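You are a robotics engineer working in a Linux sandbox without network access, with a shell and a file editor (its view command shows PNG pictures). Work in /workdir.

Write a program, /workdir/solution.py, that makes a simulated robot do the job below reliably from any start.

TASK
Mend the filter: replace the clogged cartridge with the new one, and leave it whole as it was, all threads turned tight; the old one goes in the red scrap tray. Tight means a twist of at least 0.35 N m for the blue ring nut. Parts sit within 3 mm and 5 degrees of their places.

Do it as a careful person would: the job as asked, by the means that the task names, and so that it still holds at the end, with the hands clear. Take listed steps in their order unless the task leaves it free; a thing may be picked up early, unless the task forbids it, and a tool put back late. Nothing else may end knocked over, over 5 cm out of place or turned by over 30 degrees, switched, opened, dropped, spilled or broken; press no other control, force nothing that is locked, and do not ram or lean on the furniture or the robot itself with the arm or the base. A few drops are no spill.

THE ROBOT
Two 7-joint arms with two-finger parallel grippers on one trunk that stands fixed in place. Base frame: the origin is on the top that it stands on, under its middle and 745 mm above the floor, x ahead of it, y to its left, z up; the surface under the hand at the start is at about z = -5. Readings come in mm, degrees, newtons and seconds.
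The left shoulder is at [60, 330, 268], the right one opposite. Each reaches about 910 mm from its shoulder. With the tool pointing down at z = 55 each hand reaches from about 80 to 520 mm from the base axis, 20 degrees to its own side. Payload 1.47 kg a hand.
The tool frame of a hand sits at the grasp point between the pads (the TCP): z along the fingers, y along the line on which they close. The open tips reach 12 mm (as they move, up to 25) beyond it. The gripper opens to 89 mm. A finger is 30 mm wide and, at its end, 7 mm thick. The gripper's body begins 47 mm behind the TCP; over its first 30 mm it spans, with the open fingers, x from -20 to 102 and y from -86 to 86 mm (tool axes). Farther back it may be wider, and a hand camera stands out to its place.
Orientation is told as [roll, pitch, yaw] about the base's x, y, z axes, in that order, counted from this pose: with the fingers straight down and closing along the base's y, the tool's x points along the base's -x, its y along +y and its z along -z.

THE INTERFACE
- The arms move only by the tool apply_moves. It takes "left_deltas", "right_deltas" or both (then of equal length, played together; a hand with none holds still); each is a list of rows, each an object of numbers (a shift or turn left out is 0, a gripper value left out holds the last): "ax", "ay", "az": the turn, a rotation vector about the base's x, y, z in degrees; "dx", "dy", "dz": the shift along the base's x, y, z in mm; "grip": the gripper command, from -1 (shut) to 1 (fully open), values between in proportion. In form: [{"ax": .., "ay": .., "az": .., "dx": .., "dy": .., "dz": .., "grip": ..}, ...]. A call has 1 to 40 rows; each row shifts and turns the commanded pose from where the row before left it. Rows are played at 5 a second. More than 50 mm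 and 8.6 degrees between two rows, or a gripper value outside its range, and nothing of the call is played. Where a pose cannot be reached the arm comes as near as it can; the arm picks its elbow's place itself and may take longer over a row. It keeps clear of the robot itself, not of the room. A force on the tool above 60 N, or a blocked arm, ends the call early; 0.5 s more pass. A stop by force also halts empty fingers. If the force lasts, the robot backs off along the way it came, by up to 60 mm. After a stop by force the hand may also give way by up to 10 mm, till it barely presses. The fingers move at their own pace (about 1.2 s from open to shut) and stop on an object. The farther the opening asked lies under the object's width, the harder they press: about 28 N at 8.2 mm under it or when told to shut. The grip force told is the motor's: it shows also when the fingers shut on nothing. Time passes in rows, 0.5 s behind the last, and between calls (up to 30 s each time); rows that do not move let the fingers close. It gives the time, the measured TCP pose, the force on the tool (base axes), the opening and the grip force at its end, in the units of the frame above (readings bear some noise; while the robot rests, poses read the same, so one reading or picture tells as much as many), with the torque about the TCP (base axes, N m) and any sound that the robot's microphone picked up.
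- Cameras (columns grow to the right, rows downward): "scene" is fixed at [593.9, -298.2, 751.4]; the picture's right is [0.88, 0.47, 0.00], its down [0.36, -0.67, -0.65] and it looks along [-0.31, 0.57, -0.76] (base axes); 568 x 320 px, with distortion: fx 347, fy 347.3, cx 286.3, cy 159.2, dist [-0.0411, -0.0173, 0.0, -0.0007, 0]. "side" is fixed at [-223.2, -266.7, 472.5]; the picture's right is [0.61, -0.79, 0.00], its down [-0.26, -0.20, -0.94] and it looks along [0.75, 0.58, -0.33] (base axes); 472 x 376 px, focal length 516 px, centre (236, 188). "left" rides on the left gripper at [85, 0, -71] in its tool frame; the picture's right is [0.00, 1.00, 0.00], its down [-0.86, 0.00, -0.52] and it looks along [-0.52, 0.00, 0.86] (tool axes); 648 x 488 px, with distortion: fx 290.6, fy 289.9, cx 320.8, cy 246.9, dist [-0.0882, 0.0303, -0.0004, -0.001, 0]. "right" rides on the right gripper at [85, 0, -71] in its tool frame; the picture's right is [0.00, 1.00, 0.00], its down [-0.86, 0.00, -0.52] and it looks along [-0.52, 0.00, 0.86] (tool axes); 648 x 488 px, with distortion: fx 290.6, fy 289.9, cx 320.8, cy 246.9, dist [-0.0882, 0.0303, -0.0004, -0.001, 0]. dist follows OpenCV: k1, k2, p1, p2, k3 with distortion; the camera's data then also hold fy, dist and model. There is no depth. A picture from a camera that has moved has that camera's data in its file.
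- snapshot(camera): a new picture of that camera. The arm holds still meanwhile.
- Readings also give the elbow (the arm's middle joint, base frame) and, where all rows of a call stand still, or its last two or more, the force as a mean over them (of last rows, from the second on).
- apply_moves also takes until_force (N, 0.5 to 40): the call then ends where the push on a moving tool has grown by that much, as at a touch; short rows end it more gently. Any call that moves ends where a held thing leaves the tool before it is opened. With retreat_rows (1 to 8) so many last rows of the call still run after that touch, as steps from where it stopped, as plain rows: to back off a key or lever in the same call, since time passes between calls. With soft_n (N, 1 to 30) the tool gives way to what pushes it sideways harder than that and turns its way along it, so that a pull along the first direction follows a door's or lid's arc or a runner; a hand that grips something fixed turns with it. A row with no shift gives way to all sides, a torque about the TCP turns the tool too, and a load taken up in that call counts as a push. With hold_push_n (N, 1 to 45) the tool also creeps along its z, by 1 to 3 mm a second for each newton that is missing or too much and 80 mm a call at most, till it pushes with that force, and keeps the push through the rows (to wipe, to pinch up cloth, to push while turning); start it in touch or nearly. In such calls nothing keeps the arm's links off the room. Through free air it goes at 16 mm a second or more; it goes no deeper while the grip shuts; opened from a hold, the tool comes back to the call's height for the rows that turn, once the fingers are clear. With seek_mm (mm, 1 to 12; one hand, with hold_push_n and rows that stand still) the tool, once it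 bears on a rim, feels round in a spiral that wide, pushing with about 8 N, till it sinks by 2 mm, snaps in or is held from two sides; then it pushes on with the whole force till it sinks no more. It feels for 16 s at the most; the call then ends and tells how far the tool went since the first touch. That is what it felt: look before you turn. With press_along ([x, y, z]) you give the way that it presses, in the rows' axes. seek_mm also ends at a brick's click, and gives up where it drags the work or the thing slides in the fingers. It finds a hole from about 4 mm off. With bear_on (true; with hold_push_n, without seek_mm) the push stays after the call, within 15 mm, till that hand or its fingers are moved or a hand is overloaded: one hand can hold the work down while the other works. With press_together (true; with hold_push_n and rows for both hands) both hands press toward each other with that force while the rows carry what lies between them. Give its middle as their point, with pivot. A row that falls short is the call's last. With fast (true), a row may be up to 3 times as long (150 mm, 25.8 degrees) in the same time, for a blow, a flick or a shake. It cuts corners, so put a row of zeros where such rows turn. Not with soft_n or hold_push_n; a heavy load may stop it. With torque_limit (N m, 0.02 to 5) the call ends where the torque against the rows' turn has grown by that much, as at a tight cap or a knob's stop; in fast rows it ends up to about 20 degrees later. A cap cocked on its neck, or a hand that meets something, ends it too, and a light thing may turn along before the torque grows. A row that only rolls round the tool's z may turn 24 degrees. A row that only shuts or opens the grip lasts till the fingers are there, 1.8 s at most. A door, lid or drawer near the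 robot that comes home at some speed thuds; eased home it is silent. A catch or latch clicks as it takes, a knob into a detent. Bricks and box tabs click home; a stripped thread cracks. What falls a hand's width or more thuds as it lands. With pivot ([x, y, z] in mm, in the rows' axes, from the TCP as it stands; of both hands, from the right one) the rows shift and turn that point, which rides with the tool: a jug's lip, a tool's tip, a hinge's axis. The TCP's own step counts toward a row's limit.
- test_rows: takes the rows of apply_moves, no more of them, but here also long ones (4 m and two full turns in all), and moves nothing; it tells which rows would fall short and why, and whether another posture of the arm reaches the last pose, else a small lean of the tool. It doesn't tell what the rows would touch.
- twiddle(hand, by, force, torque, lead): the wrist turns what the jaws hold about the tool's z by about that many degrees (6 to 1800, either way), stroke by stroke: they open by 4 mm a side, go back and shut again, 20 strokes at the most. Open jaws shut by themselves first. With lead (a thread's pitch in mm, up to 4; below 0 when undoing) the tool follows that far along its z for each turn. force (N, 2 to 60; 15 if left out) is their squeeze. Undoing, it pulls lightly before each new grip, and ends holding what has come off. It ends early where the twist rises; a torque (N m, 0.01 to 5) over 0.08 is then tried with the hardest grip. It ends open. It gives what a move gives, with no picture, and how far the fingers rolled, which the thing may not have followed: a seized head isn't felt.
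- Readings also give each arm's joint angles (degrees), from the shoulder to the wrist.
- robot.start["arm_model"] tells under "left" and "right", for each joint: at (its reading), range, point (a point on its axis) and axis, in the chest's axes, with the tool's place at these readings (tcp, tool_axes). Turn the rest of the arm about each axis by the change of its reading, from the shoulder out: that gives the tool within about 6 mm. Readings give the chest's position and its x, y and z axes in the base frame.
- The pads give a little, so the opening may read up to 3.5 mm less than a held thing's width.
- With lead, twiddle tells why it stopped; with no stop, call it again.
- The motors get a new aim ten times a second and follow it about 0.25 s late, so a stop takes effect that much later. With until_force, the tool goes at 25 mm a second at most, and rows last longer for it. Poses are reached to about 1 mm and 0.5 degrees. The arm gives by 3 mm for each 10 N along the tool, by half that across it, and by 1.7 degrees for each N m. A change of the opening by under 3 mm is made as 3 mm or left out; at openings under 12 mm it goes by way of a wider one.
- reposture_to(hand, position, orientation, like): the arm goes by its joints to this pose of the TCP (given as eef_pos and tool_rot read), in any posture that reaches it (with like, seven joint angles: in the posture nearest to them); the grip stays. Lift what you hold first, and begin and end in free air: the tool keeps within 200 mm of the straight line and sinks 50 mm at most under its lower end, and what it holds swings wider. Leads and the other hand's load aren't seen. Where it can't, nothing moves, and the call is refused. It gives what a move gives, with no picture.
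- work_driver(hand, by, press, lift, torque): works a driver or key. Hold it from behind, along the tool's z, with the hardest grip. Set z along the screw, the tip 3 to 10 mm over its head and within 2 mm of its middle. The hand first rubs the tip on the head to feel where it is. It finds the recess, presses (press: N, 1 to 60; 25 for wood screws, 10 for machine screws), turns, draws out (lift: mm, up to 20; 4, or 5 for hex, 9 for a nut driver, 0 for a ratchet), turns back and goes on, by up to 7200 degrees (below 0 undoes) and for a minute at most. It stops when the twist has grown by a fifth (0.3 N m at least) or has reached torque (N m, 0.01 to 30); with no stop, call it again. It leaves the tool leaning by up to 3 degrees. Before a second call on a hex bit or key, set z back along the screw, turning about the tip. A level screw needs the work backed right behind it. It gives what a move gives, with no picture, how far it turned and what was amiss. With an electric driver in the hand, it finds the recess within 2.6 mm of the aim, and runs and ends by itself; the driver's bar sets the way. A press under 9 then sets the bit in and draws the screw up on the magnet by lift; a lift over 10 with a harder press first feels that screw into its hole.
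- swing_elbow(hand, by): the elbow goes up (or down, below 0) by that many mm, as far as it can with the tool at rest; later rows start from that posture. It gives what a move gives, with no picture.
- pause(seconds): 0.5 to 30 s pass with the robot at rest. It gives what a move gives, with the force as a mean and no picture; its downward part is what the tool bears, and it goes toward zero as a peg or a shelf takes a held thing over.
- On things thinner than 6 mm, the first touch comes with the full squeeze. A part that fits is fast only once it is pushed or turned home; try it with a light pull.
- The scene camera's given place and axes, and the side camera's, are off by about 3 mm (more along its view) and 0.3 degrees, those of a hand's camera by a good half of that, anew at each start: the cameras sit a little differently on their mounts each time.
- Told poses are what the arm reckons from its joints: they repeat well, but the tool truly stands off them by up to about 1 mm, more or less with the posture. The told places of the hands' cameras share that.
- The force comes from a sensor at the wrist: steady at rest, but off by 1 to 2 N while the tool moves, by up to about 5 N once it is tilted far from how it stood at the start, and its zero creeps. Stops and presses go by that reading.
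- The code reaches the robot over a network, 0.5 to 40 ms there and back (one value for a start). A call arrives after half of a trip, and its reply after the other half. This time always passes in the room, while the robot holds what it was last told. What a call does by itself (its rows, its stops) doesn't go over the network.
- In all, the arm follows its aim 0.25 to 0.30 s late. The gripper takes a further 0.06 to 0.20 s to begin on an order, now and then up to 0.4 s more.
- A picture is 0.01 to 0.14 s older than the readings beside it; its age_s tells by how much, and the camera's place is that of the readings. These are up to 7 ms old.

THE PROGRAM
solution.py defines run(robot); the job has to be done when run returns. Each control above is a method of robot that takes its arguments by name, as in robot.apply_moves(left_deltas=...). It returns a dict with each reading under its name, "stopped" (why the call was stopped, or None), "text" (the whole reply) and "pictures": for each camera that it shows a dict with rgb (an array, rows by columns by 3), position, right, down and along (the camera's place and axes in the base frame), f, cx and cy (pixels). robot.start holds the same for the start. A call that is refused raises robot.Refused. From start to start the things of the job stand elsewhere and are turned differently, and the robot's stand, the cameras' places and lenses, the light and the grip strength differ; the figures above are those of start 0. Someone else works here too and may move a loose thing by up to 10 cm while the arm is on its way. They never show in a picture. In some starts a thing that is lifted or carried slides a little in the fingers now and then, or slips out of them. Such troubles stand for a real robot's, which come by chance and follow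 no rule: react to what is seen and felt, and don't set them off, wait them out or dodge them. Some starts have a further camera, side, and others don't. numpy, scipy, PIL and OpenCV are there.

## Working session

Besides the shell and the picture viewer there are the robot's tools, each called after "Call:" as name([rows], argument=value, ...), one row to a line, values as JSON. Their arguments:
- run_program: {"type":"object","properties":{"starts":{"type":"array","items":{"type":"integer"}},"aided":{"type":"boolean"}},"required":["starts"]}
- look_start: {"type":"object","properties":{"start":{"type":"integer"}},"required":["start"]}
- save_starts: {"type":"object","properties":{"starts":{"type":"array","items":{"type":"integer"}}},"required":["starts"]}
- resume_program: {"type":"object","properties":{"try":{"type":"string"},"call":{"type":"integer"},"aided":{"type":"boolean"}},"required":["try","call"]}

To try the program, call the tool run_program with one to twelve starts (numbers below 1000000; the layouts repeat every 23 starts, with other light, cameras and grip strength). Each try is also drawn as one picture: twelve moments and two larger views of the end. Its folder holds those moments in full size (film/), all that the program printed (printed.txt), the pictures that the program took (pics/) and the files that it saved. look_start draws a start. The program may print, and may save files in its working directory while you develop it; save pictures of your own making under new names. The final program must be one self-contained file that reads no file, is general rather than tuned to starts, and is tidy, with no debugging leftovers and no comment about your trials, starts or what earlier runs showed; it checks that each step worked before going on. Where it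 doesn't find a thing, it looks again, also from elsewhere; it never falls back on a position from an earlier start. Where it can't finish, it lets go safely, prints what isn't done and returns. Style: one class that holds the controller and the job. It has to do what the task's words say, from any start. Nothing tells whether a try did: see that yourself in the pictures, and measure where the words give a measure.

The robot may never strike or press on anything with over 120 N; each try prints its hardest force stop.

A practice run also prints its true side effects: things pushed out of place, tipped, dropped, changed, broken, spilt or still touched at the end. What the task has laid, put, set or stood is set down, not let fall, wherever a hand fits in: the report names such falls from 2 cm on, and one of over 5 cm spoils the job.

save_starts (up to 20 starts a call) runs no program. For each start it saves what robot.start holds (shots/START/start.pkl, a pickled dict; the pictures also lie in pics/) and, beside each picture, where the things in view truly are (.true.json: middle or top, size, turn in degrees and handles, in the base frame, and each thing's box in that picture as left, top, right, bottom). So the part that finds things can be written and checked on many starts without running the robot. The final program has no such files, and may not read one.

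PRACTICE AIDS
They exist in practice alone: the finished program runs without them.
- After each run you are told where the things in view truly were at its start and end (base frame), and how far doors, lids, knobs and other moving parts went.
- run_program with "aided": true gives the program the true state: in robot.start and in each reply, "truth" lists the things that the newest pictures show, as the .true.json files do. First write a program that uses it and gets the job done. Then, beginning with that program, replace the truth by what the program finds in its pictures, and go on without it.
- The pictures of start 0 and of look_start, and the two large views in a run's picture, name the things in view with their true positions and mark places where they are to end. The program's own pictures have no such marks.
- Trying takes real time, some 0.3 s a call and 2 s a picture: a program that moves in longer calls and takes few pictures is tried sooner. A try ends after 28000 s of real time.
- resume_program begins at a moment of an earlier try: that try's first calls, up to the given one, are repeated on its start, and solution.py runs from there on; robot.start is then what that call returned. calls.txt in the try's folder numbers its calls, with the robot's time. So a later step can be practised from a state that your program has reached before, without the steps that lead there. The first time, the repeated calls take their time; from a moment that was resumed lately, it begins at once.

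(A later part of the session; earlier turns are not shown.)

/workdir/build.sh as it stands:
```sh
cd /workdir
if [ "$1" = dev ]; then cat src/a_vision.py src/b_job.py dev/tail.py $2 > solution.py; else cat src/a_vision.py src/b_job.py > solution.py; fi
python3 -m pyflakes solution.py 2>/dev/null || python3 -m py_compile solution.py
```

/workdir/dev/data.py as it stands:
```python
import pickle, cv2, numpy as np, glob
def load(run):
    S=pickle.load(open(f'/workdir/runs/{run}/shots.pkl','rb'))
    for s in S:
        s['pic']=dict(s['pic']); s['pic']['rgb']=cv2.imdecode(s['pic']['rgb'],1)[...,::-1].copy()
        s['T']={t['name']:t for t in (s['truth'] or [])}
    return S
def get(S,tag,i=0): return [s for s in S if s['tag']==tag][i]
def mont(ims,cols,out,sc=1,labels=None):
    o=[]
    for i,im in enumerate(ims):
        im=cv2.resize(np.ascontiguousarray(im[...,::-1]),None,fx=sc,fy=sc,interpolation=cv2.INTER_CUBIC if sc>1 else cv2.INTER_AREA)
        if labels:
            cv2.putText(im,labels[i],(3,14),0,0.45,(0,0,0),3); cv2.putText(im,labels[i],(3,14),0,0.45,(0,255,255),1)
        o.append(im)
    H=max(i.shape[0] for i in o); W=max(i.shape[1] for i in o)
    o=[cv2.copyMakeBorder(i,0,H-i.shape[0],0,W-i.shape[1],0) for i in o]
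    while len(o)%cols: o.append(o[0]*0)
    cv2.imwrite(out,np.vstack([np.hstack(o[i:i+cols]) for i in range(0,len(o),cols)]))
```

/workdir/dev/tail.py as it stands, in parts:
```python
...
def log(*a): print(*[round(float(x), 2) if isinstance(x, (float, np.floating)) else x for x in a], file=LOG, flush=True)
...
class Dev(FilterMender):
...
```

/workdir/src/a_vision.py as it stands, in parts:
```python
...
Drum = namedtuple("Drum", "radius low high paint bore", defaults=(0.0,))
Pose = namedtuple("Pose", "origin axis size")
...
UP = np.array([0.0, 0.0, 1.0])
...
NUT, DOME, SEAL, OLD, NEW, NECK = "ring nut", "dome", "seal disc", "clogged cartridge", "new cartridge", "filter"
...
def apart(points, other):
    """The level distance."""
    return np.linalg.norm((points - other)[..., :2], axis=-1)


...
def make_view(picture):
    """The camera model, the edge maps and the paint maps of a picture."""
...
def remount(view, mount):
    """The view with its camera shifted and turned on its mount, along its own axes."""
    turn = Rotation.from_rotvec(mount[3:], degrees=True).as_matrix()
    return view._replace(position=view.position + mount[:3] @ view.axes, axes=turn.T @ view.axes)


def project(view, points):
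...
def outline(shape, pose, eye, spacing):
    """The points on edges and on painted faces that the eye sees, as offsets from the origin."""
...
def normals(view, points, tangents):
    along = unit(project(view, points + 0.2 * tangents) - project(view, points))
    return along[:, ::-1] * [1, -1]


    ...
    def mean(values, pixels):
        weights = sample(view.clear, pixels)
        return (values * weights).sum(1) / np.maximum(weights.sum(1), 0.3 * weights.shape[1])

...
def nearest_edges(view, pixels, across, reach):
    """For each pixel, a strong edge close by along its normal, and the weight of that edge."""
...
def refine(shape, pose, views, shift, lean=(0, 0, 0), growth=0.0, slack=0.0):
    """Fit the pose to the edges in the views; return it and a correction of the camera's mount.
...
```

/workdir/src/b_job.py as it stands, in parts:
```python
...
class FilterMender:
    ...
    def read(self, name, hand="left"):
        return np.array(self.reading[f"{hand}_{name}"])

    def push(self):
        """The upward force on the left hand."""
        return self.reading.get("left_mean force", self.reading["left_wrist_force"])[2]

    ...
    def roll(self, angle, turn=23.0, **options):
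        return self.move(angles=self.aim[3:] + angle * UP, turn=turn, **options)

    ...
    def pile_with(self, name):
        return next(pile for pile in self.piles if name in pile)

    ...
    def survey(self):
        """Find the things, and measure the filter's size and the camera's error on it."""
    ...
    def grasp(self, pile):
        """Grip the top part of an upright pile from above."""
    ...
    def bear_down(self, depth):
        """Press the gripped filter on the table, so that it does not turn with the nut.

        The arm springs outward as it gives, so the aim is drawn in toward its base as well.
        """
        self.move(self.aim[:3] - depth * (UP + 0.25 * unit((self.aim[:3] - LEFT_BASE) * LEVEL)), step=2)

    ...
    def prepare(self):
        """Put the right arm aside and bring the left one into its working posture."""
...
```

```bash
cd /workdir; cp solution.py dev/v1_dev.py; for n in 13 15 21 23; do echo "--- $n"; grep -h "^  \*\|refine\|^== load ('" runs/013_start$n/log.txt | sed 's/ mounted.*//; s/  */ /g' | cut -c1-130; done | head -150
```

```text
--- 13
 refine [340.74 226.09 117.84] 1.05 [ 0.87 1.09 0.91 -0.09 0. 0. ] [0.62 0.71 0.62 0.57 0.54]
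 refine [340.61 225.87 117.77] 1.05 [0.68 0.55]
== load ('ring nut',)
 * hold [-0. -0.08 -0.13] [0.02 0. 1. ] [ 0.08 0.03 -0.35] [-0.01 0. 0. ] [0.19] [0.52]
 * rest [ 1.26 -1.73 1.49]
 refine [340.56 225.79 117.98] 1.05 [0.52 0.53]
== load ('dome',)
 * hold [ 0.99 0.12 -0.17] [-0.02 0. 1. ] [ 0.94 -0.19 -0.41] [-0.01 0. -0. ] [0.4] [0.43]
 * rest [ 0.26 -2.12 1.59]
 refine [340.86 226.02 117.84] 1.05 [0.5 0.5]
== load ('seal disc', 'clogged cartridge')
 * hold [ 0.39 0.29 -0.4 ] [0.02 0. 1. ] [ 1.46 -0.04 -2.67] [ 0.01 0. -0. ] [0.08] [0.47]
 * hold [ 0.28 0.31 -0.53] [0.03 0. 1. ] [ 0.58 -0.07 -0.25] [-0.02 0. 0. ] [0.33] [0.6]
 * rest [ 2.18 -0.9 0.96]
 refine [340.2 131.2 391.1] 1.05 [0.41 0.51]
== load ('clogged cartridge',)
 * hold [ 0.98 -0.1 -1.06] [-0.02 0. 1. ] [ 0.21 0.37 -0.84] [0.01 0. 0. ] [0.49] [0.6]
 * rest [ 2.4 -1.36 0.61]
 refine [266.4 427.39 85.92] 1.05 [0.55 0.65]
 refine [326.04 70.67 86.48] 1.05 [0.62 0.65]
== load ('new cartridge',)
 refine [340.7 225.97 116.82] 1.05 [0.62 0.6 ]
 * hold [ 1.09 0.08 -1.72] [0.02 0. 1. ] [-0.09 0.48 0.1 ] [-0.02 0. 0. ] [0.49] [0.52]
 * touch (0, 0) 83.06 84.68
 * pressed 8 1.06
 refine [207.22 -11.34 -4.7 ] 1.05 [0.57 0.58]
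== load ('seal disc',)
 refine [340.96 226.02 117.98] 1.05 [0.63 0.62]
 * hold [ 0.85 0.12 -0.72] [0.02 0. 1. ] [ 0.19 -0.01 -0.49] [-0. 0. 0.] [0.59] [0.63]
 * touch (0, 0) 0.13 24.04
 * pressed 8 0.13
 refine [182.3 72.93 -9.25] 1.05 [0.42 0.6 ]
== load ('dome',)
 refine [342.17 226. 117.34] 1.05 [0.57 0.52]
 * hold [-0.03 0.12 0.66] [-0.01 0. 1. ] [ 0.39 -0.44 -0.63] [-0.01 0. -0. ] [0.44] [0.43]
 * touch (0, 0) 0.21 11.5
 * pressed 8 0.11
 refine [212.15 157.56 4.53] 1.05 [0.6 0.55]
== load ('ring nut',)
 refine [342.25 224.88 117.68] 1.05 [0.4 0.4]
 * hold [ 0.27 -0.02 0.47] [0. 0. 1.] [ 0.02 0.24 -0.29] [-0. 0. -0.] [0.55] [0.57]
 * touch (0, 0) 6.85 11.5
 refine [338.96 226.31 117.62] 1.05 [0.66 0.52]
--- 15
 refine [281.45 226.49 111.83] 0.98 [ 0.32 -0.29 0.16 0.03 0.14 0.09] [0.69 0.69 0.57 0.7 0.66]
 refine [281.33 226.4 112.07] 0.98 [0.66 0.64]
== load ('ring nut',)
 * hold [-0.31 -0.17 0.41] [0.01 0. 1. ] [ 0.18 -0.2 -0.85] [-0.01 0. 0. ] [0.18] [0.61]
 * rest [0.34 0.17 0.79]
 refine [281.09 225.11 112.11] 0.98 [0.57 0.58]
== load ('dome',)
 * hold [ 0.64 -0.36 -0.41] [-0.02 0. 1. ] [ 1.77 0.07 -0.86] [-0.01 0. -0. ] [0.44] [0.39]
 * rest [-0.15 0.01 0.6 ]
 refine [280.72 225.54 111.56] 0.98 [0.45 0.45]
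== load ('seal disc', 'clogged cartridge')
 * hold [ 0.24 -0.14 0.11] [0.03 0. 1. ] [ 0.48 -0.44 -1.43] [-0.02 0. 0. ] [0.09] [0.49]
 * hold [ 0.28 -0.08 -0.24] [0.04 0. 1. ] [ 0.44 -0.21 -0.04] [-0.03 0. 0. ] [0.3] [0.62]
 * rest [-1.95 -0.32 -0.27]
 refine [340.38 129.06 391.53] 0.98 [0.43 0.42]
== load ('clogged cartridge',)
 * hold [ 0.54 -0.16 -0.69] [0. 0. 1.] [-0.11 0.04 0.24] [-0. 0. -0.] [0.35] [0.58]
 * rest [-1.62 -1.14 -0.48]
 refine [395.44 409.92 81.69] 0.98 [0.69 0.65]
 refine [120.65 114.16 82.07] 0.98 [0.55 0.65]
== load ('new cartridge',)
 refine [281.2 225.07 111.12] 0.98 [0.57 0.59]
 * hold [ 1.67 -0.17 -1.67] [0.02 0. 1. ] [-0.81 -0.26 0.98] [-0.02 0. 0. ] [0.59] [0.58]
 * touch (0, 0) 77.65 79.63
 * pressed 8 0.05
 refine [181.32 513.01 -4.47] 0.98 [0.59 0.6 ]
== load ('seal disc',)
 refine [281.59 225.06 111.54] 0.98 [0.6 0.57]
 * hold [ 0.56 -0.27 -0.03] [-0. 0. 1.] [ 0.28 -0.28 -0.13] [ 0.02 0. -0. ] [0.57] [0.5]
 * touch (0, 0) -0.21 22.61
 * pressed 8 -0.21
 refine [290.93 523.36 -8.22] 0.98 [0.67 0.56]
== load ('dome',)
 refine [282.71 224.54 111.44] 0.98 [0.49 0.5 ]
 * hold [1.02 0.08 0.42] [-0.02 0. 1. ] [-0.06 -0.24 0.03] [0. 0. 0.] [0.39] [0.37]
 * touch (0, 0) -0.06 10.81
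 * pressed 8 -0.06
 refine [244.15 452.05 4.42] 0.98 [0.59 0.67]
== load ('ring nut',)
 refine [283.47 224.5 112.56] 0.98 [0.26 0.56]
 refine [283.44 224.65 112.07] 0.98 [0.21 0.55]
 refine [283.38 224.5 112.58] 0.98 [0.12 0.56]
 refine [283.31 224.44 111.89] 0.98 [0.24 0.52]
--- 21
 refine [431.84 103.77 129.45] 1.07 [ 0.32 1.57 1.34 -0.04 0.12 0.1 ] [0.62 0.65 0.55 0.61 0.56]
 refine [431.8 103.65 129.67] 1.07 [0.66 0.58]
== load ('ring nut',)
 * hold [-0.19 0.13 0.01] [0.02 0. 1. ] [ 0.03 -0.16 0.4 ] [-0.01 0. 0. ] [0.18] [0.48]
 * rest [ 1.13 0.27 -0.31]
 refine [431.64 103.82 129.69] 1.07 [0.56 0.58]
== load ('dome',)
 * hold [ 0.67 0.07 -0.24] [-0.02 0. 1. ] [ 0.81 -0.21 -0.43] [0.01 0. 0. ] [0.52] [0.46]
 * rest [ 1.41 -0. -0.12]
 refine [431.77 103.71 129.57] 1.07 [0.43 0.46]
== load ('seal disc', 'clogged cartridge')
 * hold [ 0.17 0.13 -0.3 ] [0.05 0. 1. ] [ 0.34 -0.63 -0.5 ] [-0.04 0. 0. ] [0.09] [0.49]
 * hold [-0.63 0.21 2.62] [-0.02 0. 1. ] [ 1.3 -0.27 -3.47] [ 0.05 0. -0. ] [0.33] [0.56]
 * rest [ 0.96 0.69 -0.35]
 refine [340.41 130.84 388.52] 1.07 [0.46 0.4 ]
== load ('clogged cartridge',)
 * hold [-0.2 -0.36 -0.02] [-0.02 0. 1. ] [-0.01 0.69 -0.24] [0.01 0. 0. ] [0.43] [0.58]
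 * rest [ 2.44 0.35 -0.52]
 refine [573.75 275.29 96.53] 1.07 [0.56 0.6 ]
 refine [280.53 9.42 96.5 ] 1.07 [0.58 0.39]
== load ('new cartridge',)
 refine [432.16 104.08 129.38] 1.07 [0.51 0.58]
 * hold [ 1.48 0.12 -1.68] [0.02 0. 1. ] [-0.56 0.19 0.63] [-0.02 0. 0. ] [0.38] [0.51]
 * touch (0, 0) -0.48 87.0
 * pressed 8 -0.48
 refine [312.53 273.64 2. ] 1.07 [0.6 0.6]
== load ('seal disc',)
 refine [432.14 104.12 129.83] 1.07 [0.53 0.55]
 * hold [ 0.68 0.23 -0.03] [0.01 0. 1. ] [-0.02 -0.13 -0.01] [ 0.01 0. -0. ] [0.65] [0.64]
 * touch (0, 0) 21.88 24.7
 * pressed 8 -0.52
 refine [307.22 175.67 -2.14] 1.07 [0.66 0.57]
== load ('dome',)
 refine [433.03 104.57 129.77] 1.07 [0.44 0.4 ]
 * hold [-0.28 0.01 0.39] [-0.01 0. 1. ] [ 2.28 -0.08 -1.3 ] [-0.02 0. -0. ] [0.27] [0.46]
 * touch (0, 0) -0.01 11.81
 * pressed 8 -0.21
 refine [394.79 243.48 11.92] 1.07 [0.66 0.73]
== load ('ring nut',)
 refine [434.7 104.08 130.25] 1.07 [0.41 0.59]
 * hold [-0.31 0.2 0.3 ] [0.01 0. 1. ] [-0.27 0. -0.06] [ 0. 0. -0.] [0.48] [0.52]
 * touch (0, 0) 8.07 11.81
 refine [432.28 103.93 130.21] 1.07 [0.64 0.54]
--- 23
 refine [435.85 145.31 114.99] 1.0 [ 0.29 1.09 1.25 -0.04 0.2 0.12] [0.62 0.69 0.64 0.61 0.54]
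 refine [435.87 145.19 115.19] 1.0 [0.66 0.53]
== load ('ring nut',)
 * hold [-0.9 0.17 0.89] [0.02 0. 1. ] [ 0.99 -0.06 0.75] [-0. 0. 0.] [0.15] [0.53]
 * rest [-1.13 0.62 -1.37]
 refine [435.91 145.53 115.03] 1.0 [0.59 0.53]
== load ('dome',)
 * hold [0.49 0.11 0.03] [-0.01 0. 1. ] [ 0.08 -0.2 0.21] [0. 0. 0.] [0.54] [0.5]
 * rest [-0.67 0.23 0.03]
 refine [435.88 145.27 114.98] 1.0 [0.47 0.43]
== load ('seal disc', 'clogged cartridge')
 * hold [ 0.37 0.27 -0.18] [0.01 0. 1. ] [-0.96 -0.42 1.29] [-0.01 0. 0. ] [0.22] [0.5]
 * hold [-0.85 0.26 2.49] [-0.01 0. 1. ] [ 1.1 -0.25 -2.87] [ 0.03 0. -0. ] [0.33] [0.59]
 * rest [-2.2 1.97 -0.4 ]
 refine [339.9 129.51 388.51] 1.0 [0.5 0.5]
== load ('clogged cartridge',)
 * hold [ 0.45 0.03 -0.65] [0. 0. 1.] [ 0.37 0.01 -1.1 ] [ 0.01 0. -0. ] [0.43] [0.54]
```

```bash
cd /workdir; cat > dev/lg.sh <<'E'
# lg.sh run regex [n]  : compact log lines
grep -h -E "$2" /workdir/runs/$1/log.txt | sed -E 's/stopped in row [0-9]+ \((left|right) hand\): the/STOP/; s/ on the tool changed by as much.*//; s/, /,/g; s/  +/ /g' | cut -c1-${4:-150} | head -${3:-40}
E
bash dev/lg.sh 013_start21 'unscrew/(roll|lift|bear)' ; bash dev/lg.sh 013_start21 'tighten/(roll|bear)|tighten l' | tail -22;  for n in 13 15 21 23; do bash dev/lg.sh 013_start$n 'pull_off|separate/grip' | sed -E 's/ t[0-9]+ \[[^]]*\] \[[^]]*\]//; s/ j7.*//' | tr '\n' ';'; echo;  grep 'tighten/roll\|unscrew/roll' runs/013_start$n/log.txt | sed -E 's/.* T ([-0-9.]+) .*/\1/' | tr '\n' ' '; echo; done
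```

```text
#31 unscrew/bear_down l t48 [431.9,103.6,145.2] [-0.1,0.1,58.6] F [-0.5,0.9,7.0] T -0.02 gap 58.1 j7 -90
#32 unscrew/roll l t51 [431.9,103.6,145.4] [0.1,0.2,88.4] F [-0.0,1.1,7.1] T -0.05 gap 58.1 j7 -61
#33 unscrew/bear_down l t52 [432.0,103.6,145.4] [0.2,0.2,88.4] F [0.2,0.0,0.6] T -0.02 gap 58.1 j7 -61
#38 unscrew/roll l t60 [432.1,104.0,147.9] [0.1,0.0,-61.2] F [-1.8,1.6,4.8] T -0.03 gap 58.1 j7 150
#43 unscrew/roll l t71 [431.9,104.1,149.6] [0.0,0.0,-91.1] F [-1.5,0.5,4.6] T -0.04 gap 58.1 j7 120
#48 unscrew/roll l t81 [431.9,104.1,151.0] [0.1,-0.1,-91.2] F [-2.4,0.9,4.5] T -0.05 gap 58.1 j7 120
#53 unscrew/roll l t92 [431.7,103.9,151.4] [0.1,-0.1,-91.0] F [-0.1,0.2,3.1] T -0.02 gap 57.7 j7 120
#54 unscrew/lift l t94 [431.7,103.5,156.6] [0.1,-0.1,-91.3] F [-0.0,0.0,-0.1] T -0.02 gap 57.7 j7 120
#55 unscrew/lift l t95 [432.0,104.3,202.0] [0.1,-0.2,-91.3] F [0.1,-0.1,-0.2] T 0.0 gap 57.7 j7 119
#287 fit/tighten/bear_down l t487 [432.1,104.0,149.3] [0.0,0.0,-61.7] F [-0.9,0.6,2.9] T 0.0 gap 58.1 j7 149
#288 fit/tighten l t494 [432.1,103.7,148.2] [0.0,0.4,88.4] F [0.9,-0.4,1.0] T -0.01 gap 58.1 j7 -61
#293 fit/tighten/bear_down l t501 [432.0,104.2,148.6] [-0.1,0.1,-61.9] F [-1.4,0.8,4.0] T -0.01 gap 58.1 j7 149
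#294 fit/tighten l t502 [432.1,104.2,148.4] [-0.1,0.1,-82.8] F [0.3,-0.1,0.4] T -0.13 gap 58.1 j7 128 STOP torque grew by the amount asked; the comman
#295 fit/tighten/bear_down l t504 [432.1,104.2,148.4] [-0.1,0.1,-82.7] F [-1.3,1.4,9.6] T -0.07 gap 58.1 j7 128
#296 fit/tighten/roll l t505 [432.1,104.3,148.4] [-0.1,-0.1,-83.9] F [-1.8,1.2,9.6] T 0.18 gap 58.1 j7 127
#297 fit/tighten/roll l t506 [432.2,104.2,148.4] [0.0,0.1,-86.0] F [-1.9,1.1,9.5] T 0.24 gap 58.1 j7 125
#298 fit/tighten/roll l t508 [432.2,104.2,148.2] [0.0,0.2,-87.9] F [-1.9,0.8,9.2] T 0.3 gap 58.1 j7 123
#299 fit/tighten/roll l t509 [432.2,104.0,147.7] [0.1,0.1,-89.9] F [-2.1,0.8,9.1] T 0.29 gap 58.1 j7 122
#300 fit/tighten/roll l t510 [432.2,103.7,147.3] [0.1,0.2,-91.8] F [-1.8,0.6,8.9] T 0.29 gap 58.1 j7 120
#301 fit/tighten/roll l t512 [432.2,103.7,147.2] [0.2,0.1,-94.0] F [0.4,-1.1,6.0] T 0.26 gap 57.7 j7 117
#302 fit/tighten/roll l t513 [432.2,103.6,146.8] [0.2,-0.1,-96.2] F [-1.5,-0.8,6.9] T 0.18 gap 57.4 j7 115
#303 fit/tighten/roll l t514 [432.2,104.0,146.7] [0.3,0.2,-98.1] F [0.1,-0.2,6.2] T 0.17 gap 57.4 j7 114
#304 fit/tighten/roll l t516 [432.3,103.8,146.4] [0.0,0.1,-100.1] F [-0.2,0.4,5.4] T 0.15 gap 56.2 j7 111
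#309 fit/tighten/bear_down l t522 [432.1,104.3,146.7] [0.0,0.1,-70.6] F [-1.0,0.8,2.7] T 0.04 gap 56.2 j7 141
#310 fit/tighten l t523 [432.0,104.0,146.8] [0.0,0.1,-71.4] F [1.8,-0.6,0.2] T -0.32 gap 56.2 j7 140 STOP torque grew by the amount asked; the command
#311 fit/tighten/bear_down l t524 [432.0,104.1,146.8] [0.0,0.0,-71.0] F [-1.3,1.4,9.6] T -0.2 gap 56.2 j7 140
#312 fit/tighten/roll l t526 [432.0,104.1,146.8] [0.0,0.0,-71.8] F [-1.8,0.4,9.5] T 0.44 gap 56.2 j7 139
#313 fit/tighten/roll l t527 [432.0,104.1,146.7] [0.1,-0.2,-73.7] F [-2.1,0.2,9.3] T 0.5 gap 56.2 j7 137
#314 fit/tighten/roll l t528 [432.0,104.0,146.7] [0.0,-0.1,-75.4] F [-2.2,0.2,9.2] T 0.62 gap 56.2 j7 136
#315 fit/tighten/roll l t530 [432.0,104.1,146.7] [0.1,-0.2,-75.6] F [-1.7,0.9,9.2] T 0.17 gap 56.2 j7 135
#316 fit/tighten/bear_down l t531 [432.0,104.1,146.6] [0.1,-0.1,-75.6] F [-1.2,-0.4,3.1] T 0.29 gap 56.2 j7 136
#82 pull_off/lift l F [0.1,0.0,0.0] T 0.0 gap 33.9;#83 pull_off/lift l F [-0.4,0.1,0.3] T 0.0 gap 33.9;#103 pull_off/lift l F [-0.2,0.0,-0.2] T 0.01 gap 24.0;#104 pull_off/lift l F [0.0,0.1,-0.0] T 0.0 gap 24.0;#106 pull_off/lift l F [-0.2,0.0,0.1] T 0.0 gap 24.0;#113 separate/grip r F [2.0,0.1,-0.8] T 0.21 gap 36.5;#114 separate/pull_off/lift l F [-0.6,1.1,-9.4] T 0.0 gap 24.0;#115 separate/pull_off/lift l F [-0.0,-0.1,0.4] T 0.0 gap 24.0;#142 separate/grip r F [1.4,0.0,-0.7] T 0.18 gap 89.0;
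-0.05 -0.06 -0.05 -0.04 -0.03 0.0 0.36 0.37 0.02 0.2 0.21 0.33 0.35 0.61 0.12 
#82 pull_off/lift l F [-0.3,-0.1,-0.1] T 0.0 gap 32.0;#83 pull_off/lift l F [-0.2,0.0,0.1] T 0.0 gap 32.0;#103 pull_off/lift l F [-0.2,0.0,-0.6] T 0.0 gap 22.8;#104 pull_off/lift l F [-0.3,-0.3,-0.5] T 0.0 gap 22.8;#106 pull_off/lift l F [-0.3,-0.1,-0.7] T -0.01 gap 22.8;#113 separate/grip r F [-0.9,0.0,-0.2] T -0.06 gap 34.3;#114 separate/pull_off/lift l F [0.5,0.1,-11.2] T -0.01 gap 22.8;#115 separate/pull_off/lift l F [-0.2,0.1,0.0] T 0.01 gap 22.8;#142 separate/grip r F [-0.5,0.0,-0.1] T -0.16 gap 88.8;
-0.04 -0.03 -0.03 -0.05 -0.04 0.0 
#75 pull_off/lift l F [-0.0,0.0,-0.1] T -0.01 gap 35.1;#76 pull_off/lift l F [-0.0,0.1,-0.0] T -0.02 gap 35.1;#96 pull_off/lift l F [-0.1,0.1,-0.5] T -0.01 gap 25.2;#97 pull_off/lift l F [-0.1,0.1,-0.6] T -0.01 gap 25.2;#99 pull_off/lift l F [-0.2,0.1,-0.5] T 0.0 gap 25.2;#106 separate/grip r F [0.3,0.4,0.1] T -0.02 gap 37.4;#107 separate/pull_off/lift l F [-0.2,-0.2,-1.9] T -0.01 gap 25.2;#108 separate/pull_off/lift l F [-0.2,-0.1,0.2] T 0.0 gap 25.2;#135 separate/grip r F [0.2,0.5,0.1] T 0.0 gap 88.8;
-0.05 -0.03 -0.04 -0.05 -0.02 0.18 0.24 0.3 0.29 0.29 0.26 0.18 0.17 0.15 0.44 0.5 0.62 0.17 
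#75 pull_off/lift l F [0.0,-0.2,-0.2] T 0.01 gap 32.4;#76 pull_off/lift l F [-0.2,-0.1,-0.3] T -0.01 gap 32.4;#96 pull_off/lift l F [-0.0,-0.1,-0.7] T 0.0 gap 23.3;#97 pull_off/lift l F [-0.2,-0.1,-0.6] T -0.01 gap 23.3;#99 pull_off/lift l F [-0.1,-0.1,-0.5] T -0.01 gap 23.3;#106 separate/grip r F [-0.1,0.6,0.3] T 0.01 gap 34.8;#107 separate/pull_off/lift l F [0.8,-0.4,-4.1] T 0.0 gap 23.3;#108 separate/pull_off/lift l F [-0.1,-0.0,-0.2] T 0.0 gap 23.3;#135 separate/grip r F [-0.1,0.6,-0.1] T -0.02 gap 88.8;
-0.04 -0.03 -0.03 -0.04 0.01 0.36 0.14 0.57 0.17 0.69 0.22 
```

```bash
cd /workdir
bash dev/lg.sh 013_start23 'tighten/(roll|bear)|tighten l' | tail -10
cat > dev/x1.py <<'E'
def mend(s):
    s.prepare(); s.survey(); s.grasp(s.pile_with(NECK))
    def sweep(step,n,lim):
        for i in range(n):
            s.roll(step,turn=1); T=[s.read('torque')[2]]
            for k in range(2): s.reading=s.robot.pause(seconds=0.5); T.append(s.read('torque')[2])
            r=s.robot.r.snapshot(camera='left') if i%3==2 else None
            y=[t['yaw'] for t in r['truth'] if t['name'] in('blue ring nut','limescale filter')] if r else ''
            log('@',s.read('tool_rot')[2],np.array(T),s.read('finger_gap'),s.push(),y)
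            if abs(np.median(T))>lim: break
    s.bear_down(7); sweep(1.5,12,1.2); log('@ back'); sweep(-1.5,24,0.95); log('@ undo'); sweep(1.5,9,1.2)
Dev.mend=mend
E
./build.sh dev dev/x1.py
```

```text
#293 fit/tighten/bear_down l t525 [436.0,145.3,131.4] [-0.1,-0.6,-85.9] F [-2.0,0.7,4.2] T -0.02 gap 52.1 j7 119
#294 fit/tighten l t527 [435.7,145.5,131.1] [-0.1,-0.7,-138.0] F [1.9,-0.2,-0.1] T -0.19 gap 52.1 j7 67 STOP torque grew by the amount asked; the comm
#295 fit/tighten/bear_down l t528 [435.6,145.5,131.1] [0.0,-0.5,-137.6] F [-2.1,1.0,9.0] T -0.15 gap 52.1 j7 68
#296 fit/tighten/roll l t530 [435.6,145.5,131.1] [0.1,-0.3,-139.3] F [-2.2,0.6,9.1] T 0.36 gap 52.1 j7 66
#297 fit/tighten/roll l t531 [435.2,145.5,131.1] [0.2,-0.4,-141.0] F [-2.2,0.3,9.0] T 0.14 gap 52.1 j7 64
#298 fit/tighten/roll l t533 [435.2,145.5,131.0] [0.0,-0.3,-142.9] F [-2.7,0.5,8.9] T 0.57 gap 52.1 j7 62
#299 fit/tighten/roll l t534 [435.3,145.6,130.8] [0.1,-0.5,-144.9] F [-2.3,0.1,9.1] T 0.17 gap 52.3 j7 60
#300 fit/tighten/roll l t536 [435.6,145.6,130.6] [0.0,-0.4,-146.7] F [-2.2,0.6,8.5] T 0.69 gap 52.3 j7 59
#301 fit/tighten/roll l t537 [435.7,145.4,130.4] [0.0,-0.2,-146.7] F [-2.2,1.1,9.0] T 0.22 gap 52.3 j7 59
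#302 fit/tighten/bear_down l t538 [436.0,145.5,130.4] [0.0,-0.4,-146.7] F [-0.8,0.3,2.3] T -0.24 gap 52.3 j7 59
```

Call:
run_program(starts=[23], aided=true)

```text
start 23: the program ran to its end; ended at 173 s after 154 calls; force stops 0; side effects: filter nut is still touched; picture: runs/014_start23/film.png
truly, at the start (base frame, mm): new cartridge middle [411.0, -5.0, 54.0], turned -106.0 degrees; white filter dome middle [436.0, 144.0, 133.0], turned -105.0 degrees; blue ring nut middle [436.0, 144.0, 114.0], turned -105.0 degrees; clogged cartridge middle [436.0, 144.0, 84.0], turned -105.0 degrees; filter scrap top [429.0, 340.0, -1.0], turned -98.0 degrees; limescale filter leaflet middle [617.0, 66.0, 127.0], turned -103.0 degrees; spares tray middle [411.0, -5.0, 3.0], turned -106.0 degrees; limescale filter middle [436.0, 144.0, 54.0], turned -105.0 degrees; red scrap tray middle [429.0, 340.0, 10.0], turned -98.0 degrees; yellow t-shirt middle [537.0, -233.0, 30.0], its own corners (two of the hem, then the upper outer ends) [[461.0, -209.0, -4.0], [539.0, -210.0, -4.0], [529.0, -333.0, -4.0], [497.0, -148.0, -2.0]], the middle of its top edge [613.0, -308.0, -4.0], 17% lying open
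truly, at the end (base frame, mm): new cartridge middle [411.0, -5.0, 54.0], turned -106.0 degrees; white filter dome middle [436.0, 144.0, 133.0], turned -105.0 degrees; blue ring nut middle [436.0, 144.0, 115.0], turned -94.0 degrees; clogged cartridge middle [436.0, 144.0, 84.0], turned -105.0 degrees; filter scrap top [429.0, 340.0, -1.0], turned -98.0 degrees; limescale filter middle [436.0, 144.0, 54.0], turned -105.0 degrees; limescale filter leaflet middle [617.0, 66.0, 127.0], turned -103.0 degrees; spares tray middle [411.0, -5.0, 3.0], turned -106.0 degrees; red scrap tray middle [429.0, 340.0, 10.0], turned -98.0 degrees; yellow t-shirt middle [537.0, -233.0, 30.0], its own corners (two of the hem, then the upper outer ends) [[461.0, -209.0, -4.0], [539.0, -210.0, -4.0], [529.0, -333.0, -4.0], [497.0, -148.0, -2.0]], the middle of its top edge [613.0, -308.0, -4.0], 17% lying open
```

```bash
cd /workdir; grep '^@' runs/014_start23/log.txt | sed 's/  */ /g' | paste - - ; bash dev/lg.sh 014_start23 'bear_down|grasp/grip'
```

```text
@ 64.8 [-0.31 -0.3 -0.31] 52.8 12.52 	@ 66.3 [-0.31 -0.31 -0.28] 52.8 12.57 
@ 67.8 [-0.3 -0.29 -0.3 ] 52.8 12.47 [-100.0, -105.0]	@ 69.3 [-0.31 -0.3 -0.31] 52.8 12.55 
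@ 70.8 [-0.3 -0.29 -0.29] 52.8 13.55 	@ 72.4 [-0.27 -0.28 -0.28] 52.8 13.6 [-96.0, -105.0]
@ 73.6 [-0.25 -0.25 -0.26] 52.8 13.67 	@ 75.6 [-0.22 -0.22 -0.03] 52.8 13.99 
@ 77.1 [-0.03 -0.04 -0.04] 52.3 13.72 [-90.0, -105.0]	@ 78.8 [-0.01 -0.01 0. ] 52.3 13.79 
@ 79.7 [-0.15 -0.16 -0.16] 52.3 13.77 	@ 81.6 [-0.17 -0.17 -0.16] 52.3 12.54 [-86.0, -105.0]
@ back	@ 80.6 [0.11 0.11 0.09] 52.3 12.72 
@ 79.1 [0.18 0.15 0.13] 52.3 12.6 	@ 77.5 [0.01 0.01 0. ] 52.3 12.83 [-90.0, -105.0]
@ 75.7 [ 0.01 -0.02 -0.01] 52.3 12.59 	@ 74.5 [ 0.01 -0.02 -0.05] 52.3 12.88 
@ 73.3 [0.23 0.22 0.24] 52.3 12.66 [-93.0, -105.0]	@ 71.8 [0.26 0.22 0.24] 52.3 12.53 
@ 70.1 [0.25 0.26 0.24] 52.3 12.55 	@ 68.9 [0.26 0.25 0.26] 52.3 12.48 [-97.0, -105.0]
@ 67.2 [0.3 0.28 0.26] 52.3 12.31 	@ 65.6 [0.28 0.21 0.24] 52.3 12.39 
@ 64.5 [0.29 0.3 0.3 ] 52.3 12.42 [-102.0, -105.0]	@ 62.8 [0.29 0.3 0.28] 52.3 12.49 
@ 61.5 [0.33 0.31 0.34] 52.3 12.4 	@ 60.9 [0.86 0.79 0.76] 52.1 12.41 [-105.0, -105.0]
@ 59.6 [1.09 0.96 1. ] 52.1 12.35 	@ undo
@ 59.4 [0.3 0.25 0.2 ] 52.3 12.47 	@ 60.0 [-0.3 -0.29 -0.24] 52.3 12.67 
@ 61.7 [-0.31 -0.26 -0.24] 52.1 12.66 [-103.0, -105.0]	@ 63.2 [-0.27 -0.28 -0.21] 52.1 12.72 
@ 64.6 [-0.3 -0.28 -0.24] 52.1 12.57 	@ 66.1 [-0.28 -0.29 -0.27] 52.1 12.52 [-99.0, -105.0]
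@ 68.0 [-0.27 -0.24 -0.14] 52.1 12.38 	@ 69.5 [-0.25 -0.21 -0.26] 52.1 12.49 
@ 70.7 [-0.26 -0.26 -0.25] 52.1 12.48 [-94.0, -105.0]	
#29 grasp/grip l t43 [436.0,145.0,130.6] [0.0,0.0,63.8] F [-0.3,0.1,0.3] T 0.01 gap 52.8 j7 -90
#31 bear_down l t45 [436.0,145.1,130.6] [0.0,0.0,63.7] F [-2.1,1.0,12.7] T -0.02 gap 52.8 j7 -90
```

```bash
cd /workdir
cat > dev/t2.py <<'E'
import sys,time,glob; sys.path[:0]=['dev','src']
from data import *
import a_vision as A
from a_vision import *
np.set_printoptions(precision=2,suppress=True,linewidth=170)
D={}
for n in (13,15,21,23):
    S=load(f'013_start{n}'); T={}
    for x in S[:6]: T|=x['T']
    s=(T['clogged cartridge']['size'][2]+T['limescale filter']['size'][0])/260; print(n,s,S[-1]['size'])
    L=[x for x in S if 'locate/views' in x['tag']]
    for a,b in zip(L[::2],L[1::2]):
        if a['load'] and a['load']!=(NEW,): continue
        V=[remount(make_view(x['pic']),x['mount']) for x in (a,b)]; c=(V[0].position+V[1].position)/2
        pile=min(b['piles'],key=lambda p:apart(b['piles'][p][0],c)+abs(b['piles'][p][0][2]-c[2])*.2)
        D.setdefault(pile[0],[]).append((V,Pose(b['piles'][pile][0],UP,s),pile))
mk={NUT:(lambda a:(Drum(a[0],a[3],8,'blue',22.5),Drum(a[0],8,a[1],'blue',a[2])),[26.2,12.2,17.2,-9]),
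 DOME:(lambda a:(Drum(a[0],4.2,a[1],'white',13),Drum(a[2],a[1],a[3],'white')),[21.8,7.8,16.5,34.4]),
 SEAL:(lambda a:(Drum(a[0],0,a[1],'black',a[4]),Drum(a[2],a[1],a[3],'black',a[4])),[21.6,4.2,11.7,18,7.7]),
 NEW:(lambda a:(Drum(a[0],-84,a[1],'white'),Drum(a[2],a[1],a[3],'green'),Drum(a[4],a[3],26,'green')),[17.2,-6,17.4,-1.2,6.9]),
 OLD:(lambda a:(Drum(a[0],-84,a[1],'brown'),Drum(a[2],a[1],a[3],None),Drum(a[4],a[3],26,None)),[17,-6,17.3,-1.2,6.9]),
 NECK:(lambda a:(Drum(a[0],a[1],0,'blue',a[2]),),[21.7,-15.5,19])}
def cost(sh,k):
    c=[]
    for i,(V,p,pile) in enumerate(D[k]):
        if k==NUT and len(pile)>1: continue
        p,_=refine(sh,p,V,(5,5,5))
        for v in V:
            l=outline(sh,p,v.position,1.0); px=project(v,p.origin+l.edge); n=normals(v,p.origin+l.edge,l.tangent)
            g,w=nearest_edges(v,px,n,2); c.append((w*np.exp(-(np.linalg.norm(g-px,axis=1)/.6)**2)).mean())
    return np.mean(c)
for k,(f,a) in mk.items():
    a=np.array(a,float); c0=best=cost(f(a),k)
    for st in (0.4,0.2):
        for i in range(len(a)):
            for d in (st,-st):
                for _ in range(4):
                    b=a.copy(); b[i]+=d; c=cost(f(b),k)
                    if c>best: best,a=c,b
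                    else: break
    print(k,len(D[k]),a,'%.2f %.2f'%(c0,best),flush=True)
E
timeout 570 python3 dev/t2.py
```

```text
13 1.0384615384615385 1.0453915097136188
15 0.9807692307692307 0.9830489490132398
21 1.0807692307692307 1.0740411084949395
23 1.0 0.9975316448227867
ring nut 11 [26.2 13.8 17.  -9.4] 0.64 0.66
dome 8 [21.8  7.2 16.5 33.4] 0.53 0.56
seal disc 8 [21.8  3.  11.3 17.8  7.5] 0.45 0.49
new cartridge 4 [17.  -5.4 17.4 -0.4  6.9] 0.57 0.59
clogged cartridge 8 [17.  -5.6 17.5 -0.8  6.9] 0.44 0.48
filter 4 [ 21.7 -17.7  19. ] 0.45 0.46
```

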